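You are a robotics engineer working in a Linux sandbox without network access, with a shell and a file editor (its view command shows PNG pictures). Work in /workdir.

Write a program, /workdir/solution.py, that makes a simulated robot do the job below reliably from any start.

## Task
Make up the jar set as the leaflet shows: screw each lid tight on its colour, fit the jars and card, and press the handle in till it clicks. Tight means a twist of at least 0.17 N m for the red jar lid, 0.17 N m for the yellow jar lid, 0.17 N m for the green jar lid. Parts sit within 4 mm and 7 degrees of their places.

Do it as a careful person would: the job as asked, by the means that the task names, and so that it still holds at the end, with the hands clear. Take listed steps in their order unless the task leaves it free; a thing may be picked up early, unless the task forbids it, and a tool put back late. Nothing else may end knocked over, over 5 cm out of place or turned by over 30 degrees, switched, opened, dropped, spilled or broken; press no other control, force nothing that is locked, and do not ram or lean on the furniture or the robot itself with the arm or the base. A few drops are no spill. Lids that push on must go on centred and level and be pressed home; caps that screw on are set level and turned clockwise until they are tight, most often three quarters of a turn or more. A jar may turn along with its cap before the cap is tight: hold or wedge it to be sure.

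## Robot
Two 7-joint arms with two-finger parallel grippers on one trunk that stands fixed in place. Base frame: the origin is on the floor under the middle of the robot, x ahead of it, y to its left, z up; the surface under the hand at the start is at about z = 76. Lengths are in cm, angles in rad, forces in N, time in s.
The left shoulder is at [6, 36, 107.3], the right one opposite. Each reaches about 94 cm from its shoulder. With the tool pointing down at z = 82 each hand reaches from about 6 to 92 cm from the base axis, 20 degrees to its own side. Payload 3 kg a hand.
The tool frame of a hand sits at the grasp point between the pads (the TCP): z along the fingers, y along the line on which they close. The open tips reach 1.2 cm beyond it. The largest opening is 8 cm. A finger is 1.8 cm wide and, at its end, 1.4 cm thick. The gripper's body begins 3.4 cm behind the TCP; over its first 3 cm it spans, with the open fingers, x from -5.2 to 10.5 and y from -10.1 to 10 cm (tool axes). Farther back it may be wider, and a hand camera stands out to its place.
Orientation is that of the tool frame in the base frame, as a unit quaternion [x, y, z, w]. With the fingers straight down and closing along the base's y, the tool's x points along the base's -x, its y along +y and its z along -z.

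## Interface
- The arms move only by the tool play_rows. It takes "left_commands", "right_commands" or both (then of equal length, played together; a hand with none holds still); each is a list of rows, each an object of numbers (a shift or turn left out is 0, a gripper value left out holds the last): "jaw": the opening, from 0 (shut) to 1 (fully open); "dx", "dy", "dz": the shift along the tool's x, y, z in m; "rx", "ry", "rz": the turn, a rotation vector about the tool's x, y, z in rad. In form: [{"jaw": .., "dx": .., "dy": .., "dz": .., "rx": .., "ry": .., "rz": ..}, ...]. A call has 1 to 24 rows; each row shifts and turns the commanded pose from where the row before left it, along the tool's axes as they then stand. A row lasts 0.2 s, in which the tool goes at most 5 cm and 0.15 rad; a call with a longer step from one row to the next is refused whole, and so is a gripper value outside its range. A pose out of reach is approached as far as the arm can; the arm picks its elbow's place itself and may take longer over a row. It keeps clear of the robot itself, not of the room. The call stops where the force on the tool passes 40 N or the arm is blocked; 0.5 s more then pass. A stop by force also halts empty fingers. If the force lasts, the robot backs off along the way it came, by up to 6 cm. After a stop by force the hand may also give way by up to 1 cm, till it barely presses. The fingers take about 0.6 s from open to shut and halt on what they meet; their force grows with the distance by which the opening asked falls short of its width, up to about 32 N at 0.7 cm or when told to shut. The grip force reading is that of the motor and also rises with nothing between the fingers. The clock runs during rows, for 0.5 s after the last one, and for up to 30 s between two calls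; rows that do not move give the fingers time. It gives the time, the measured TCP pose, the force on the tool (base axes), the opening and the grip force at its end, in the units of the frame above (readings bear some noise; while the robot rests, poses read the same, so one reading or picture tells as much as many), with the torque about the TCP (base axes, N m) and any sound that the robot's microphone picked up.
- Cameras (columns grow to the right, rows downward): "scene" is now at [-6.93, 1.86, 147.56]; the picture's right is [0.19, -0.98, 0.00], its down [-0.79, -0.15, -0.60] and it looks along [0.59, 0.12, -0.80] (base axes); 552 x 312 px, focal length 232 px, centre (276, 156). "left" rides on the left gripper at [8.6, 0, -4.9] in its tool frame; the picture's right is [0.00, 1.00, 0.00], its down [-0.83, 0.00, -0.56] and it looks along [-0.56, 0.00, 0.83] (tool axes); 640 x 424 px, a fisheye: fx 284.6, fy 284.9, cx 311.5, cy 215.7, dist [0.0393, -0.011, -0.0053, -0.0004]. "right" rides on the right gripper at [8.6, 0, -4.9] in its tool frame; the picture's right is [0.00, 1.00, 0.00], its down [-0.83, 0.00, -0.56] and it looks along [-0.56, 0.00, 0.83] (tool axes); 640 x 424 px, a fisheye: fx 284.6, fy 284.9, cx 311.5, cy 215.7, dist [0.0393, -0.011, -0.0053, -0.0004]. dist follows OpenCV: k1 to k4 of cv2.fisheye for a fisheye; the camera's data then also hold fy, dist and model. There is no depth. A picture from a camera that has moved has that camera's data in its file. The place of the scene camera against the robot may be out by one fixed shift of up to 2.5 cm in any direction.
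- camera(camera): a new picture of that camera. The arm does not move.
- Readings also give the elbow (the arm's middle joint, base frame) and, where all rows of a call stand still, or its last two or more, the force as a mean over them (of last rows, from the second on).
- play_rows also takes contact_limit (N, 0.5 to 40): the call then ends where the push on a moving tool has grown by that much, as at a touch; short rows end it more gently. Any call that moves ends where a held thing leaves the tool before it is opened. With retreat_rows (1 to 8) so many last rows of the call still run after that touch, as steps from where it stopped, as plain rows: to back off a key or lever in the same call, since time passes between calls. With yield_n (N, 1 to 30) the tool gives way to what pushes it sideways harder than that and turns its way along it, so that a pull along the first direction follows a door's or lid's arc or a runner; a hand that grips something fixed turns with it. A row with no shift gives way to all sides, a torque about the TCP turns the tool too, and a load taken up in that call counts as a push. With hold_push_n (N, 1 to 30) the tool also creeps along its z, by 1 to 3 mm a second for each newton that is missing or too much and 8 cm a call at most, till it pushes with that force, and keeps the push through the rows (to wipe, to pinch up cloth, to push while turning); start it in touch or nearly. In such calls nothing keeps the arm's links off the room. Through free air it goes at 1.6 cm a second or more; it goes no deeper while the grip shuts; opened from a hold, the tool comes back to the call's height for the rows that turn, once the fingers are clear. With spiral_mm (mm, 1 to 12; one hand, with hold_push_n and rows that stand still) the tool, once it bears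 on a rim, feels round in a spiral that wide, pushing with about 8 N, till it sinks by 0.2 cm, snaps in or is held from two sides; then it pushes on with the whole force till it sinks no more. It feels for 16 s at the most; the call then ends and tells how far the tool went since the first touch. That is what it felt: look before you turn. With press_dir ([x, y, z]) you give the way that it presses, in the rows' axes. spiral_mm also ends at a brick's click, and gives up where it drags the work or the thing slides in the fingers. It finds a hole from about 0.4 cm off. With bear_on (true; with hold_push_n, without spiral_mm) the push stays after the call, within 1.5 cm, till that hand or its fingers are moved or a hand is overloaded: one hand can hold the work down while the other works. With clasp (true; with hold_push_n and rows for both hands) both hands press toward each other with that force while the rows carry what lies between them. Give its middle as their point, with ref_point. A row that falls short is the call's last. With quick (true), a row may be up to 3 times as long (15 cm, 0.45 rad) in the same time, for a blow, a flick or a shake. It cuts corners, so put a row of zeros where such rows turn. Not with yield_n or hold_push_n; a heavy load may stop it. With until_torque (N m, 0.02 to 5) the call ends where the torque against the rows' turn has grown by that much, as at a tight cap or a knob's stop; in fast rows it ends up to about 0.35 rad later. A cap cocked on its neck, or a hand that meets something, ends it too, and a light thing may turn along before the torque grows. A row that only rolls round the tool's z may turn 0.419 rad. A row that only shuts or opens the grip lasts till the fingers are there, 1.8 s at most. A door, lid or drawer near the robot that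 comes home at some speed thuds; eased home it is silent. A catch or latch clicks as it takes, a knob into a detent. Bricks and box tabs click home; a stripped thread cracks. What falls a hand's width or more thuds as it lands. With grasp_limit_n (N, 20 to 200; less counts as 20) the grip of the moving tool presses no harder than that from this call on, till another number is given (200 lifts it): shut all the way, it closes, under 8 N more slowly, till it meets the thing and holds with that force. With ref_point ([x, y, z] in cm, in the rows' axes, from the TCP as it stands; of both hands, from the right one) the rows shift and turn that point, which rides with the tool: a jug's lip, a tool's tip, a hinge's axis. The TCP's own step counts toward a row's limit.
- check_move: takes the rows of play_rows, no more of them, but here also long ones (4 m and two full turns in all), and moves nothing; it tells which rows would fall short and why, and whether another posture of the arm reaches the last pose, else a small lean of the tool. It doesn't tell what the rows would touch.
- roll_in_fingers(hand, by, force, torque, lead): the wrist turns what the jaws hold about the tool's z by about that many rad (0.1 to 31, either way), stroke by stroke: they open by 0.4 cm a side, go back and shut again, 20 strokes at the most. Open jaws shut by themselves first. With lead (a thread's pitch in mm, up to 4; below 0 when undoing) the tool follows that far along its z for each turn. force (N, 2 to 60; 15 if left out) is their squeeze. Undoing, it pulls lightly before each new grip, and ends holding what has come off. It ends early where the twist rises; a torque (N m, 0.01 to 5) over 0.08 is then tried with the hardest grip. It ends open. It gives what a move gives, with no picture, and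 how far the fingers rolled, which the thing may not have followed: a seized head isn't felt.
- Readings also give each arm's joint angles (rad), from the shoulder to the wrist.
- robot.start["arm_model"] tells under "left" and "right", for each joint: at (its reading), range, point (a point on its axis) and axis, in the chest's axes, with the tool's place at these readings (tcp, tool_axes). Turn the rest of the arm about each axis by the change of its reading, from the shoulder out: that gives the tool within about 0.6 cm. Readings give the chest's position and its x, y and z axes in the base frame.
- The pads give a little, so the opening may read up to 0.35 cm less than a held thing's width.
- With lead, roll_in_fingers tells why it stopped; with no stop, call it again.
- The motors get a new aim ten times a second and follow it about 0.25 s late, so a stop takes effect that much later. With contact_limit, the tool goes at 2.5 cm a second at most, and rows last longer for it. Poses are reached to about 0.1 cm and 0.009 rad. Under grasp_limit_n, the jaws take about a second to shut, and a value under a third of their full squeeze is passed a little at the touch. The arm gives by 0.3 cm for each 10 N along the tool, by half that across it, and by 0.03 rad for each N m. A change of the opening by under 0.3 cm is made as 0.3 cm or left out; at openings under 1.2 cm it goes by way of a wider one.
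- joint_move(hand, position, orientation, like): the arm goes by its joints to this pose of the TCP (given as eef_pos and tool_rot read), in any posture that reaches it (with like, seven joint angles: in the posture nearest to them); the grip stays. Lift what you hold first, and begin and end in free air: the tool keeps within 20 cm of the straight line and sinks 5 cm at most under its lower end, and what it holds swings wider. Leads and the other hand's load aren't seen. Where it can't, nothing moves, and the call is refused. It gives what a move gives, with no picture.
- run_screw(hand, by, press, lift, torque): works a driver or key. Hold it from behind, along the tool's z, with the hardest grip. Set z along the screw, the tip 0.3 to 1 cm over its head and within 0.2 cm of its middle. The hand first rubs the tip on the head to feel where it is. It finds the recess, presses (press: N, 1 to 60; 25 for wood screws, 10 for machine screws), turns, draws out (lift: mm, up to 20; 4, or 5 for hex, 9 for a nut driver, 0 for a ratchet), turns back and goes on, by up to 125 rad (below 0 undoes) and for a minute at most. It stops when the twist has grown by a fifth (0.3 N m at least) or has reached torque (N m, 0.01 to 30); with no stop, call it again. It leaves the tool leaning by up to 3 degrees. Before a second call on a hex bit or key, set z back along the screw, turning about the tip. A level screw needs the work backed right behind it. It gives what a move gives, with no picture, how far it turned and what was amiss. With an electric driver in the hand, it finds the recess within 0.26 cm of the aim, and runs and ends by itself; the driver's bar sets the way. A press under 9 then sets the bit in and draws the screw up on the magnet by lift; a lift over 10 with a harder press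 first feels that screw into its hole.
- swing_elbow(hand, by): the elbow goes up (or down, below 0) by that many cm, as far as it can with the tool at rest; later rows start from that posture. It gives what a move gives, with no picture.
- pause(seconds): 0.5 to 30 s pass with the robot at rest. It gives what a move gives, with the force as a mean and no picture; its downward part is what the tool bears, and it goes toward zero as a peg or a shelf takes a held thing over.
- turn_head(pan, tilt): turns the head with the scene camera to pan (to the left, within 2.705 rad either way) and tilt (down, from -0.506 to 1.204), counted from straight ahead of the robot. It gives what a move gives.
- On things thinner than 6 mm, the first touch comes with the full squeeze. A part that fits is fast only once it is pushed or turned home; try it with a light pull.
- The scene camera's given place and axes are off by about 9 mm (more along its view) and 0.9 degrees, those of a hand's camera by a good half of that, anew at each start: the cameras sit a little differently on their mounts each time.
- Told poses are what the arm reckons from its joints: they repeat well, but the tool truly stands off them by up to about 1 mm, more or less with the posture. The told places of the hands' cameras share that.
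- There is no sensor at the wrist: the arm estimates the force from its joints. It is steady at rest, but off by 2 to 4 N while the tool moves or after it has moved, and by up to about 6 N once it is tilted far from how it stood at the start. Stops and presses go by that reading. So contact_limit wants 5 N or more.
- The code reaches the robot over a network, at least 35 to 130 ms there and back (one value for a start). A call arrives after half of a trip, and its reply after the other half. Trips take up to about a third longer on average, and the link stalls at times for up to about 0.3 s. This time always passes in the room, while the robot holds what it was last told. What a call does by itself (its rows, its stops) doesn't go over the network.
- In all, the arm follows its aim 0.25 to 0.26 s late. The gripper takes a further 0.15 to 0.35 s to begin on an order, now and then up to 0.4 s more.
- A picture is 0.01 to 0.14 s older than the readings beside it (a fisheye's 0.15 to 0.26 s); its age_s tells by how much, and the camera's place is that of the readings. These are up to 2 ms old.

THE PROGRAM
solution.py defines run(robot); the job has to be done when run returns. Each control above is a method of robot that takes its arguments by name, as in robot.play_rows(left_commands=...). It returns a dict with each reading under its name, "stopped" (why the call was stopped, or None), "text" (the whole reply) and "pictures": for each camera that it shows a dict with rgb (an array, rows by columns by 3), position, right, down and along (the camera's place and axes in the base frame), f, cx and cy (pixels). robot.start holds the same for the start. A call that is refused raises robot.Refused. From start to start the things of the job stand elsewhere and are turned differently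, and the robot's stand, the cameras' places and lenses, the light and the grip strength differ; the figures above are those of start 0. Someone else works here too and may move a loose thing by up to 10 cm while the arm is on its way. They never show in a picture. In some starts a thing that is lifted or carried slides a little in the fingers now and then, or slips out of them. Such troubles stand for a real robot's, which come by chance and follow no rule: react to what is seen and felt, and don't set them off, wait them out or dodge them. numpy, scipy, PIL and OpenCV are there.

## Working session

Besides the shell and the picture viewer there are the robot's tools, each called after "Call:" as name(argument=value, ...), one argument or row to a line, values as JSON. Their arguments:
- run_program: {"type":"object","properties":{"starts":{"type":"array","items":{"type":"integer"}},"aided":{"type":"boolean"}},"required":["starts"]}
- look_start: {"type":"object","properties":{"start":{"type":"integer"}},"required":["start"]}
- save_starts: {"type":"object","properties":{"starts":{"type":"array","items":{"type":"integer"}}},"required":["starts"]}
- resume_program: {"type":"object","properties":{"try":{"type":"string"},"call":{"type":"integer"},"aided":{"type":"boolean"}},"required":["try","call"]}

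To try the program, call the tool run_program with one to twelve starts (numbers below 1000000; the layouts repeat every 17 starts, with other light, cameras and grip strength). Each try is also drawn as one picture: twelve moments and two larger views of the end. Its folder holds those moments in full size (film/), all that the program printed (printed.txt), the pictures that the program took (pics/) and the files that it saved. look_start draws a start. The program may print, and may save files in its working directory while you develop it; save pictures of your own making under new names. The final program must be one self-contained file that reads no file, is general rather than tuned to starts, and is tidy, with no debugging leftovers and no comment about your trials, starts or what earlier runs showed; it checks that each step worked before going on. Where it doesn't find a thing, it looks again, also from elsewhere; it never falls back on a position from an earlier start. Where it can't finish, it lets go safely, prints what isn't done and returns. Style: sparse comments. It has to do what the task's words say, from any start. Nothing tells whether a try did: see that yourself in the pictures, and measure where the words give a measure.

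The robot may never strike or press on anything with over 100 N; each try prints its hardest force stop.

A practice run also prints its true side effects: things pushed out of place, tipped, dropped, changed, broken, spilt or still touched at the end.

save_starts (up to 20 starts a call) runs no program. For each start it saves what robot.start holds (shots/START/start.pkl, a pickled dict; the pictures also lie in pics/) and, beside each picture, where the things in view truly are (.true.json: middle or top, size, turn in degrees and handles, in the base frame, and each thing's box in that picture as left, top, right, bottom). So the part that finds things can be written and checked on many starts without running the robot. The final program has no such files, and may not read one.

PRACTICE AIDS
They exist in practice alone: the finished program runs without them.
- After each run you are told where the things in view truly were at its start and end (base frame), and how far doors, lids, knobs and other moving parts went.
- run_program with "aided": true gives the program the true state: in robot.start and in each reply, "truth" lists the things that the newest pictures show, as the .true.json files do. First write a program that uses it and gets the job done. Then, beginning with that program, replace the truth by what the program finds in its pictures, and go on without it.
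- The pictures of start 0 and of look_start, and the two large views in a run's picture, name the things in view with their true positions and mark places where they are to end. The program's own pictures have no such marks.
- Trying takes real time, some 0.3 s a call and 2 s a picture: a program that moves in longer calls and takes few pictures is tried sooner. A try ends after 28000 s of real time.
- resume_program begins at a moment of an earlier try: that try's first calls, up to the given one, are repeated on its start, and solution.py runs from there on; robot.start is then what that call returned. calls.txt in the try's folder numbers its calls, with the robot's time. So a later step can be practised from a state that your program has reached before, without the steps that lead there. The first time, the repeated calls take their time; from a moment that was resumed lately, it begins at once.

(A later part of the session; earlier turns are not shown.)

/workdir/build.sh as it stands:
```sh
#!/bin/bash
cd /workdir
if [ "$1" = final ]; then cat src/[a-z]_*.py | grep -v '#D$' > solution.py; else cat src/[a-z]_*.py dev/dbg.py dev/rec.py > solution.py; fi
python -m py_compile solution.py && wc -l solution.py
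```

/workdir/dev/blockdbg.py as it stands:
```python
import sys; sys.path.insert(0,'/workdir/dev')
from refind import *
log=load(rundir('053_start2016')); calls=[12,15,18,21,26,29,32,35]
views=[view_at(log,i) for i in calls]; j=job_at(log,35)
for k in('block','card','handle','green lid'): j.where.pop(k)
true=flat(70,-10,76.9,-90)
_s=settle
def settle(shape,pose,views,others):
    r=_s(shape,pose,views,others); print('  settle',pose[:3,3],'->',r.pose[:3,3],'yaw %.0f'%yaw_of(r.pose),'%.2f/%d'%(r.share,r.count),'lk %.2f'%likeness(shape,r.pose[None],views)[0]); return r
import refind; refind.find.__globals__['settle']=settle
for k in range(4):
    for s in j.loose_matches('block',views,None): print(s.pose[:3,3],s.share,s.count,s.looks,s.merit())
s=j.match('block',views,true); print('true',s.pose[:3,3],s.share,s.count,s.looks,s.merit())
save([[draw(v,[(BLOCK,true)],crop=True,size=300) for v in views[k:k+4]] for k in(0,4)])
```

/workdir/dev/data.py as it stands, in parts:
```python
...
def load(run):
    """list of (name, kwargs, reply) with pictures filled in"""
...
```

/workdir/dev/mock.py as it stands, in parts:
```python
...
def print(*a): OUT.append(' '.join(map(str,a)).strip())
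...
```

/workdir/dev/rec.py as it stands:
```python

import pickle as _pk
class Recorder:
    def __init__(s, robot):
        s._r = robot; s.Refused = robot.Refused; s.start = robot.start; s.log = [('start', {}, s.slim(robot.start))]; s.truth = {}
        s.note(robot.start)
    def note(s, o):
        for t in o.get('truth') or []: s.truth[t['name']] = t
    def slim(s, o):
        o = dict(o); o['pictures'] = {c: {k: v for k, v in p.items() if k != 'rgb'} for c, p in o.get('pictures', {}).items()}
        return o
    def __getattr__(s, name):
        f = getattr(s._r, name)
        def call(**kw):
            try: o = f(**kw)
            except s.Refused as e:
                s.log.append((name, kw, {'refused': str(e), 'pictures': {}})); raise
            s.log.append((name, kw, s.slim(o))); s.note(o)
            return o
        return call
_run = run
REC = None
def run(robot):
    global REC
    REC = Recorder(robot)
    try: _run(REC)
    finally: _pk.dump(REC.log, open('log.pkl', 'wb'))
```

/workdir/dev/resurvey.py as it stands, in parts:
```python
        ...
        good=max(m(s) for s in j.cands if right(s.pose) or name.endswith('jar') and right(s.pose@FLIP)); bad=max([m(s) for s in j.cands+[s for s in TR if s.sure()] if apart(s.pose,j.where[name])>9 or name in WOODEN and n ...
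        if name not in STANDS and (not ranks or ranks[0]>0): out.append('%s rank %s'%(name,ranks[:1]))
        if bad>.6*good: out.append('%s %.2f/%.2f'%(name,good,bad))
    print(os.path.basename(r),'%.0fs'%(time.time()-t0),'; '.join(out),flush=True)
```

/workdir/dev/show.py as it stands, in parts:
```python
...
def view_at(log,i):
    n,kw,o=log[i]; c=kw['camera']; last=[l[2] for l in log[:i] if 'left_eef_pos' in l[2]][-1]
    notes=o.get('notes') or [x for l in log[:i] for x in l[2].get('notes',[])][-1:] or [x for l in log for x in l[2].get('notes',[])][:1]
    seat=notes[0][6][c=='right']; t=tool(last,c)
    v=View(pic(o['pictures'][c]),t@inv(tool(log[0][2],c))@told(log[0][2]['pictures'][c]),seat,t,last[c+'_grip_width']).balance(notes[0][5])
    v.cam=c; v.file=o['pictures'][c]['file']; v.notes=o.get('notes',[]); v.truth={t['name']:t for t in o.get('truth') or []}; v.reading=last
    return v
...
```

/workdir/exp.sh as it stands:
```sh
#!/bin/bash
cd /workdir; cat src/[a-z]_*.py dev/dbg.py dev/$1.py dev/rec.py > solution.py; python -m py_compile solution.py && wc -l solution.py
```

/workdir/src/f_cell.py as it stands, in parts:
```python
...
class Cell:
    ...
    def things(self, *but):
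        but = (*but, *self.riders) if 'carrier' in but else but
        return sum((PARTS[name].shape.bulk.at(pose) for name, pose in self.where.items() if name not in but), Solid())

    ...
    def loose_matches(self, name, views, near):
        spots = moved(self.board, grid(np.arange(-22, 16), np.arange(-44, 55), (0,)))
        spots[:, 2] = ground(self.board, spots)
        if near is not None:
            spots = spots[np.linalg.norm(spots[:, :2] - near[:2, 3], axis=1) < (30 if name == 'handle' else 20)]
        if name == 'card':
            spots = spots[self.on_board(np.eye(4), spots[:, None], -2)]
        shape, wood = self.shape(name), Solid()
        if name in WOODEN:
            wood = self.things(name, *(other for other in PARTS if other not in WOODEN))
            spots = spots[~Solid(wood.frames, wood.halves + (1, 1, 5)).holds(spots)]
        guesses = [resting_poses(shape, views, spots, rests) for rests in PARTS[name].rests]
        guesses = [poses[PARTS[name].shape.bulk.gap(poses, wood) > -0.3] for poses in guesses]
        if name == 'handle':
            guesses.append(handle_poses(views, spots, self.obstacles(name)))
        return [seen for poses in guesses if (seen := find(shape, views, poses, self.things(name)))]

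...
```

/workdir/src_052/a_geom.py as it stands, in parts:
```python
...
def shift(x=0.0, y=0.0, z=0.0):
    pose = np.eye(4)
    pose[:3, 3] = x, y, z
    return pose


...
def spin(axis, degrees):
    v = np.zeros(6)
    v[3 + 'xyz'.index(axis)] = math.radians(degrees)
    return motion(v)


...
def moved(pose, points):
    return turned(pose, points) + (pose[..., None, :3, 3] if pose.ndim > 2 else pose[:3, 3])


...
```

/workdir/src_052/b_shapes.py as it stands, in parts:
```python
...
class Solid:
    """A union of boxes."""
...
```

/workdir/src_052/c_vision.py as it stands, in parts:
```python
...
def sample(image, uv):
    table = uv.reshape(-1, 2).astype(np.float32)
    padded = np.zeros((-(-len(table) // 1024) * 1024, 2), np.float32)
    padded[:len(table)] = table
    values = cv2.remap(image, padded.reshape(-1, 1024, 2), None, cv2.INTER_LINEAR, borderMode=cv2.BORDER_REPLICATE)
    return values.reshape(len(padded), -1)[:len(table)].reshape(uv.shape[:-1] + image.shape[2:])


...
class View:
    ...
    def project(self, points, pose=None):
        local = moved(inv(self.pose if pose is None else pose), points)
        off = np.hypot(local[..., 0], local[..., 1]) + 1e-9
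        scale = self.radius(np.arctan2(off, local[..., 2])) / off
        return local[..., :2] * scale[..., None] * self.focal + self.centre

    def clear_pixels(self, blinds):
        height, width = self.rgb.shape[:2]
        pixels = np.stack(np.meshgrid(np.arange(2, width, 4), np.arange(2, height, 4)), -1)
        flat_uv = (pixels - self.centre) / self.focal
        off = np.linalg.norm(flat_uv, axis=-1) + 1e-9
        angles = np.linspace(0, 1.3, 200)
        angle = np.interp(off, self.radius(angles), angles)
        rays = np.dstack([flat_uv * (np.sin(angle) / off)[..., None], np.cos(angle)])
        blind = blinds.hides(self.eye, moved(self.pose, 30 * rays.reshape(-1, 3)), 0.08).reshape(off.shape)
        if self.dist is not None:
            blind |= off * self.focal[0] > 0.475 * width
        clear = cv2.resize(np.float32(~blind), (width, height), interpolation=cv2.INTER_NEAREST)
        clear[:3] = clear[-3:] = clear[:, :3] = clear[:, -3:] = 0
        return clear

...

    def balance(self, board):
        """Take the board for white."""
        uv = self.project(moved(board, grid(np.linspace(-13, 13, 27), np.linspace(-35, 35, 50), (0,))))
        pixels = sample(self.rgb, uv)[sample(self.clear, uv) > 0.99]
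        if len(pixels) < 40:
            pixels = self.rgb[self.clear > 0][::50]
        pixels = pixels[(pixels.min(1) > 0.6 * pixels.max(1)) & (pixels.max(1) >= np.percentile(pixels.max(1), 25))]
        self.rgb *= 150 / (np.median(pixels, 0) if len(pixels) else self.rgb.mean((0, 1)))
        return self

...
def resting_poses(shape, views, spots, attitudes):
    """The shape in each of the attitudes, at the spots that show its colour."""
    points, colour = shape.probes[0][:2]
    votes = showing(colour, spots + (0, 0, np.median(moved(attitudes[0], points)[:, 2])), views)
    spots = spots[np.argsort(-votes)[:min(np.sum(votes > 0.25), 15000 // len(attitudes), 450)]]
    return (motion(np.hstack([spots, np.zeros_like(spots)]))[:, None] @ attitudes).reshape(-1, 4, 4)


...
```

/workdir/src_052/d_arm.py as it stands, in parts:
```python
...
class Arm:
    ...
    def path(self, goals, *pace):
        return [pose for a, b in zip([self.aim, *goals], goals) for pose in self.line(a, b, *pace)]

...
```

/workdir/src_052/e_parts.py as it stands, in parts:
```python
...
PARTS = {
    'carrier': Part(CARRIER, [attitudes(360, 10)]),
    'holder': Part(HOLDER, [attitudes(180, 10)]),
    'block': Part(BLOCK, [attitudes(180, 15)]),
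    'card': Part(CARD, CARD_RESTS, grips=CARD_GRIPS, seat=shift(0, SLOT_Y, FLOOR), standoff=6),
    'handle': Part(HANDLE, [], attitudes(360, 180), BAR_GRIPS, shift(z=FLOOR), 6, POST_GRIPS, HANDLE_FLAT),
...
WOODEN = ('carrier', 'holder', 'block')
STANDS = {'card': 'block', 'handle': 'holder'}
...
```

View /workdir/tmp/a.png

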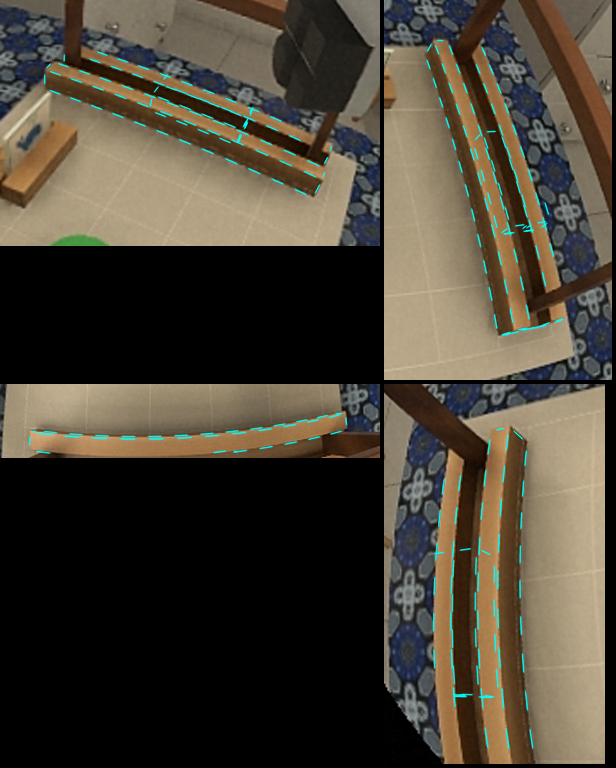

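```bash
cd /workdir && python - <<'EOF'
p='src/f_cell.py'; s=open(p).read()
old=s[s.index("        shape, wood = self.shape(name), Solid()\n"):s.index("        if name == 'handle':\n            guesses.append")]
new="""        if name in WOODEN:
            wood = self.things(name, *(other for other in PARTS if other not in WOODEN))
            views = [view.without(Solid(wood.frames, wood.halves + 0.3)) for view in views]
        shape = self.shape(name)
        guesses = [resting_poses(shape, views, spots, rests) for rests in PARTS[name].rests]
"""
s=s.replace(old,new); open(p,'w').write(s)
p='src/c_vision.py'; s=open(p).read()
old="""    def balance(self, board):
"""
new="""    def without(self, solid):
        \"\"\"This picture with all that the solid covers masked too.\"\"\"
        view = copy.copy(self)
        view.clear, view.maps = self.clear * self.clear_pixels(solid), {}
        return view

    def balance(self, board):
"""
assert old in s; s=s.replace(old,new); open(p,'w').write(s)
EOF
./build.sh && python dev/blockdbg.py 2>&1 | tail -22; python dev/resurvey.py 0 1 053
```

```text
1953 solution.py
  settle [ 69.43 -21.2   77.36] -> [ 69.92 -21.36  77.47] yaw 2 0.51/20 lk 0.71
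  settle [ 53.09 -22.15  77.18] -> [ 53.01 -22.68  77.34] yaw -0 0.80/28 lk 0.63
  settle [ 70.56 -21.54  77.22] -> [ 71.09 -22.06  77.72] yaw 66 0.43/37 lk 0.53
  settle [ 53.01 -22.25  77.26] -> [ 53.01 -22.69  77.32] yaw 180 0.89/31 lk 0.63
[ 53.01 -22.69  77.32] 0.8857142857142857 31 0.6345597800794887 0.34163134378509163
  settle [ 69.52 -21.28  77.17] -> [ 69.85 -20.95  77.37] yaw 3 0.59/27 lk 0.67
  settle [ 53.   -22.31  77.17] -> [ 53.   -22.69  77.33] yaw -1 0.81/29 lk 0.63
  settle [ 70.37 -21.42  77.58] -> [ 70.58 -21.73  77.62] yaw 65 0.48/35 lk 0.66
  settle [ 52.98 -22.34  77.18] -> [ 52.98 -22.66  77.35] yaw 179 0.88/30 lk 0.63
[ 52.98 -22.66  77.35] 0.8823529411764706 30 0.633424918999768 0.3353426041763478
  settle [ 69.53 -21.17  77.31] -> [ 70.13 -21.01  76.84] yaw 2 0.83/38 lk 0.60
  settle [ 53.13 -21.96  77.38] -> [ 53.05 -22.71  77.4 ] yaw -0 0.85/35 lk 0.58
  settle [ 70.8  -21.6   77.09] -> [ 70.61 -21.95  77.54] yaw 64 0.54/37 lk 0.63
  settle [ 53.12 -22.14  77.24] -> [ 52.99 -22.66  77.35] yaw 179 0.77/30 lk 0.63
[ 70.13 -21.01  76.84] 0.8260869565217391 38 0.6018718598675014 0.32575073674987703
  settle [ 69.53 -21.46  77.47] -> [ 70.12 -21.16  77.33] yaw 1 0.76/16 lk 0.71
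  settle [ 53.13 -21.94  77.4 ] -> [ 53.02 -22.71  77.42] yaw -1 0.88/45 lk 0.58
  settle [ 70.67 -21.6   77.14] -> [ 70.97 -21.73  77.97] yaw 68 0.49/44 lk 0.55
  settle [ 53.02 -22.19  77.27] -> [ 53.   -22.68  77.33] yaw 179 0.81/29 lk 0.63
[ 53.02 -22.71  77.42] 0.8823529411764706 45 0.5757949066120238 0.35172992032861183
   confirm block 0.85/84/0.56 tilt 0.0
true [ 70.09 -10.07  76.9 ] 0.8484848484848485 84 0.5615204564240237 0.38481821489198825
053_start2016 9s carrier rank []; holder rank []; WRONG block [-16.96 -12.69   0.54 -89.97   2.08]; WRONG card [  6.14  40.77  -3.14 -18.24  67.56]; green lid rank []
```

```bash
cd /workdir && sed -i 's/moved(self.pose, 30 \* rays/moved(self.pose, 200 * rays/' src/c_vision.py && ./build.sh && python dev/blockdbg.py 2>&1 | tail -22; python dev/resurvey.py 0 1 053
```

```text
1953 solution.py
  settle [69.67 -9.79 76.72] -> [ 70.09 -10.08  76.9 ] yaw 90 0.86/85 lk 0.45
  settle [69.49 -9.13 77.01] -> [69.68 -8.59 76.66] yaw 45 0.70/60 lk 0.35
  settle [ 69.25 -11.21  76.88] -> [ 69.83 -11.8   77.14] yaw 146 0.55/66 lk 0.34
  settle [71.38 -8.12 76.85] -> [72.1  -8.19 76.9 ] yaw -2 0.58/64 lk 0.24
[ 70.09 -10.08  76.9 ] 0.8585858585858586 85 0.45244695412827807 0.3144713077033967
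  settle [69.77 -9.66 77.33] -> [ 70.09 -10.08  76.9 ] yaw 90 0.87/86 lk 0.45
  settle [69.15 -9.21 76.7 ] -> [68.95 -8.91 76.79] yaw 48 0.63/62 lk 0.31
  settle [ 69.56 -11.16  76.9 ] -> [ 70.04 -10.57  77.05] yaw 142 0.60/70 lk 0.26
  settle [71.48 -8.03 76.74] -> [72.09 -8.04 76.9 ] yaw 1 0.60/65 lk 0.27
[ 70.09 -10.08  76.9 ] 0.8686868686868687 86 0.452775313420443 0.31910865428412394
  settle [ 69.73 -10.04  76.59] -> [ 70.09 -10.08  76.9 ] yaw 90 0.86/85 lk 0.45
  settle [69.36 -9.37 77.21] -> [69.21 -9.06 77.61] yaw 47 0.60/60 lk 0.42
  settle [ 69.19 -11.2   76.91] -> [ 68.95 -11.01  77.12] yaw 123 0.50/60 lk 0.33
  settle [71.24 -8.14 76.66] -> [72.09 -8.07 76.9 ] yaw 1 0.54/58 lk 0.27
[ 70.09 -10.08  76.9 ] 0.8585858585858586 85 0.4530671861582506 0.3149023973057586
  settle [69.69 -9.74 76.97] -> [ 70.09 -10.08  76.9 ] yaw 90 0.86/85 lk 0.45
  settle [69.54 -9.81 76.76] -> [69.73 -9.65 76.58] yaw 47 0.69/66 lk 0.42
  settle [ 69.76 -11.12  76.89] -> [ 70.38 -10.56  76.7 ] yaw 149 0.53/61 lk 0.26
  settle [71.31 -8.07 76.79] -> [72.12 -8.19 76.9 ] yaw -2 0.56/61 lk 0.25
[ 70.09 -10.08  76.9 ] 0.8585858585858586 85 0.4522043146536703 0.3143026621811224
   confirm block 0.85/84/0.56 tilt 0.0
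true [ 70.09 -10.07  76.9 ] 0.8484848484848485 84 0.5611617806615534 0.384572409124701
053_start2016 10s carrier rank []; holder rank []; block rank []; green lid rank []
```

```bash
cd /workdir && python - <<'EOF'
p='dev/resurvey.py'; s=open(p).read()
s=s.replace("""        if name not in STANDS and (not ranks or ranks[0]>0): out.append('%s rank %s'%(name,ranks[:1]))
""","""        if name in WOODEN: b=max(j.cands,key=m); out.append('%s %.2f/%d/%.2f'%(name[:2],b.share,b.count,b.looks))
""")
open(p,'w').write(s)
EOF
(timeout 560 python dev/resurvey.py 0 2 049 050 052 > /tmp/r0.txt 2>&1 &  timeout 560 python dev/resurvey.py 1 2 049 050 052 > /tmp/r1.txt 2>&1; wait); cat /tmp/r0.txt /tmp/r1.txt
```

```text
049_start1025 35s ca 0.74/592/0.92; ho 0.79/254/0.80; bl 0.79/127/0.65
049_start2002 39s ca 0.75/626/0.97; ho 0.77/258/0.82; bl 0.87/122/0.63
049_start2004 40s ca 0.56/454/0.92; ho 0.85/290/0.84; bl 0.74/104/0.60
049_start2006 41s ca 0.78/653/0.97; ho 0.90/305/0.85; bl 0.85/119/0.62
049_start2008 40s ca 0.79/662/0.97; ho 0.87/304/0.82; bl 0.81/120/0.61
049_start2010 43s ca 0.78/658/0.98; ho 0.86/288/0.83; bl 0.88/127/0.62
050_start2005 41s ca 0.80/647/0.90; ho 0.86/294/0.83; bl 0.88/120/0.61
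050_start2012 40s ca 0.69/525/0.91; ho 0.72/251/0.82; bl 0.70/104/0.62
050_start2014 42s ca 0.78/660/0.98; ho 0.85/282/0.84; bl 0.87/113/0.59
050_start2016 40s ca 0.74/582/0.91; ho 0.84/281/0.81; bl 0.84/117/0.62
050_start2018 43s ca 0.78/643/0.97; ho 0.78/244/0.83; bl 0.82/114/0.61
050_start2021 42s ca 0.68/531/0.93; ho 0.72/236/0.83; bl 0.85/111/0.60
052_start2016 38s ca 0.78/607/0.91; ho 0.81/267/0.81; bl 0.86/121/0.62
049_start2001 39s ca 0.78/652/0.97; ho 0.86/286/0.82; bl 0.90/135/0.63
049_start2003 40s ca 0.80/593/0.91; ho 0.75/246/0.82; bl 0.82/117/0.60
049_start2005 40s ca 0.79/635/0.91; ho 0.90/312/0.83; bl 0.87/124/0.60
049_start2007 36s ca 0.76/600/0.92; ho 0.86/261/0.82; bl 0.81/111/0.60
049_start2009 41s ca 0.79/620/0.92; ho 0.87/304/0.83; bl 0.88/140/0.65
049_start2011 39s ca 0.78/619/0.93; ho 0.92/312/0.84; bl 0.91/123/0.58
050_start2010 43s ca 0.78/662/0.98; ho 0.89/299/0.83; bl 0.92/123/0.61
050_start2013 44s ca 0.74/633/0.97; ho 0.84/282/0.83; bl 0.86/116/0.61
050_start2015 43s ca 0.76/640/0.98; ho 0.88/305/0.82; bl 0.87/130/0.63
050_start2017 45s ca 0.80/710/0.97; ho 0.90/309/0.82; bl 0.87/131/0.63
050_start2020 37s ca 0.77/577/0.90; ho 0.83/271/0.83; bl 0.86/127/0.61
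050_start2023 42s ca 0.77/652/0.97; ho 0.85/300/0.81; bl 0.81/130/0.65
052_start3001 42s ca 0.75/636/0.97; ho 0.87/298/0.83; bl 0.90/130/0.62
```

```bash
cd /workdir && ./exp.sh ex15
```

```text
1967 solution.py
```

Call:
resume_program(
  try="050_start2016",
  call=324,
  aided=true,
)

```text
start 2016: the program ran to its end; ended at 803 s after 198 calls; force stops 0; side effects: none; picture: runs/054_start2016/film.png
truly, at the start (base frame, cm): wooden jar carrier middle [61.4, 6.4, 78.4], turned -180.0 degrees; red sweet jar middle [68.6, 28.7, 80.5], turned -157.0 degrees; yellow sweet jar middle [44.6, 28.6, 80.3], turned 143.0 degrees; green sweet jar middle [52.9, 47.2, 80.5], turned 164.0 degrees; whale card middle [70.0, -10.0, 79.7], turned -90.0 degrees; red jar lid middle [47.6, -5.9, 77.7], turned -39.0 degrees; yellow jar lid middle [43.9, 3.9, 77.3], turned 13.0 degrees; green jar lid middle [60.5, -12.5, 77.7], turned 35.0 degrees; carrying handle middle [61.5, -21.5, 83.8], turned 0.0 degrees; handle holder middle [61.5, -21.5, 77.9], turned 0.0 degrees; slotted block middle [70.0, -10.0, 77.7], turned -90.0 degrees; beige work board middle [60.5, 11.0, 76.4], turned -90.0 degrees; leaflet middle [87.5, 6.0, 89.3], turned -90.0 degrees
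truly, at the end (base frame, cm): wooden jar carrier middle [61.6, 6.2, 78.4], turned 180.0 degrees; red sweet jar middle [68.1, 5.3, 81.3], turned 178.0 degrees; yellow sweet jar middle [61.5, 5.3, 81.3], turned 88.0 degrees; green sweet jar middle [55.0, 5.3, 81.3], turned 177.0 degrees; whale card middle [61.7, 9.7, 80.0], turned 180.0 degrees; red jar lid middle [68.1, 5.3, 84.5], turned -10.0 degrees; yellow jar lid middle [61.5, 5.3, 84.5], turned -68.0 degrees; green jar lid middle [55.0, 5.3, 84.5], turned -106.0 degrees; carrying handle middle [61.6, 5.3, 84.1], turned 0.0 degrees
[134] RESULT green lid True
[163] RESULT card True
[196] RESULT handle True
```

```bash
cd /workdir && ./build.sh final && python -m pyflakes solution.py 2>&1 | head; awk 'length>120' solution.py | wc -l; grep -n "check(\|screwlog\|#D\|truth\|print(" solution.py; ls; ls tmp | head -50
```

```text
1881 solution.py
python3.13: No module named pyflakes
0
1836:                print(f'{name}: {trouble}')
1862:            print(f'{name}: {trouble}')
1876:                print(f'The {arm.name} hand is not clear: {trouble}')
1877:        print('Not done: ' + ', '.join(name for _, name in steps) if steps else 'The set is made up.')
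__pycache__
build.sh
dev
exp.sh
pics
runs
shots
solution.py
src
src_022
src_023
src_025
src_031
src_038
src_044
src_049
src_052
start0
tmp
a.png
b.png
cal004.pkl
cals.pkl
card.py
card2.py
fail_1100_0.pkl
fail_1322_0.pkl
found.pkl
g2.py
h.py
h0.png
h1.png
h2.png
h2.py
h3.png
h_026_start0.png
h_026_start12.png
h_027_start115.png
hollow.pkl
j1.txt
layouts.pkl
leaf.py
leaf2.py
m.py
m0.txt
m1.py
m1.txt
m2.py
moves.txt
o1
o2
p1.py
rim.py
rs0.txt
rs1.txt
scenes0.png
scenes1.png
st0.txt
st1.txt
st2.txt
t1.py
t2.py
t3.py
t4.py
t5.py
t6.py
t7.py
t8.py
tq.py
```

```bash
cd /workdir && cat tmp/leaf2.py; ls runs | head -20; ls pics | head; ls start0/pics
```

```text
import sys; sys.path.insert(0,'/workdir/dev')
from show import *
seen={}; I=[]
for d in sorted(glob.glob('/workdir/runs/045*')+glob.glob('/workdir/runs/038*')+glob.glob('/workdir/runs/032*'),reverse=True):
    s=int(d.split('start')[1])
    if s%17 in seen: continue
    log=load(d); best=None
    for i,(n,kw,o) in enumerate(log[:120]):
        if n!='camera': continue
        t={t['name']:t for t in o.get('truth') or []}.get('leaflet')
        if not t: continue
        v=view_at(log,i); P=shift(*t['centre'])@spin('y',24)
        ys,zs=np.meshgrid(np.linspace(14,-22,290),np.linspace(-2,-16,120))
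        uv=v.project(moved(P,np.stack([0*ys,ys,zs],-1).reshape(-1,3))).reshape(120,290,2)
        c=sample(v.clear,uv[::10,::10]).mean(); area=np.linalg.norm(uv[60,200]-uv[60,100])*np.linalg.norm(uv[100,150]-uv[20,150])
        if best is None or c**8*area>best[0]: best=(c**8*area,i,uv,v.file)
    if not best: continue
    seen[s%17]=1
    im=np.ascontiguousarray(cv2.remap(cv2.imread(best[3]),best[2].astype(np.float32),None,cv2.INTER_CUBIC)[...,::-1]); cv2.putText(im,str(s),(3,14),0,.5,(255,0,255),2); I.append(im)
print(sorted(seen)); save([I[k:k+4] for k in range(0,len(I),4)])
002_start5
003_start0
004_start0
005_start0
006_start0
007_start0
008_start0
009_start0
010_start0
011_start0
012_start0
013_start0
014_start0
015_start1
015_start14
015_start5
016_start0
016_start10
016_start11
016_start12
000_left.json
000_left.png
000_right.json
000_right.png
000_scene.json
000_scene.png
```

View /workdir/start0/pics/000_scene.png

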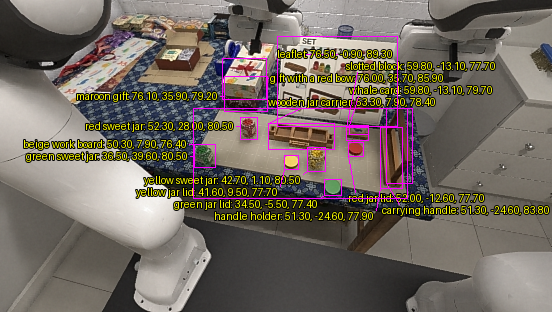

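```bash
cd /workdir && cat > tmp/leaf3.py <<'EOF'
import sys; sys.path.insert(0,'/workdir/dev')
from show import *
best=None
for d in sorted(glob.glob('/workdir/runs/052*'))[:6]:
    log=load(d)
    for i,(n,kw,o) in enumerate(log[:150]):
        if n!='camera': continue
        t={t['name']:t for t in o.get('truth') or []}.get('leaflet')
        if not t: continue
        v=view_at(log,i); P=shift(*t['centre'])@spin('y',24)
        ys,zs=np.meshgrid(np.linspace(26,-26,1040),np.linspace(16,-16,640))
        uv=v.project(moved(P,np.stack([0*ys,ys,zs],-1).reshape(-1,3))).reshape(640,1040,2)
        c=sample(v.clear,uv[::20,::20]).mean(); area=np.linalg.norm(uv[320,700]-uv[320,300])*np.linalg.norm(uv[500,520]-uv[100,520])
        if best is None or c**6*area>best[0]: best=(c**6*area,i,uv,v.file)
im=cv2.remap(cv2.imread(best[3]),best[2].astype(np.float32),None,cv2.INTER_CUBIC); cv2.imwrite('/workdir/tmp/a.png',im); print(best[:2],best[3])
EOF
python tmp/leaf3.py
```

```text
(np.float64(699.8221976754822), 22) /workdir/runs/052_start2016/pics/028_right.png
```

View /workdir/tmp/a.png

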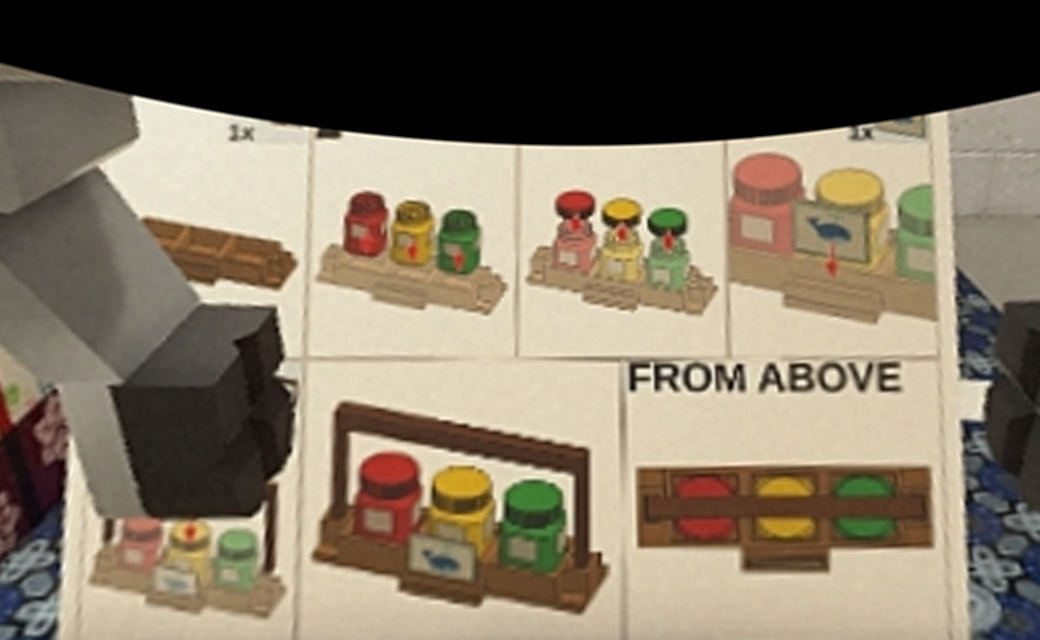

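```bash
cd /workdir && rm -rf src_055 && cp -r src src_055 && ./build.sh final && md5sum solution.py
```

```text
1881 solution.py
21a1005cd55f2dbce9ae10349859d21d  solution.py
```

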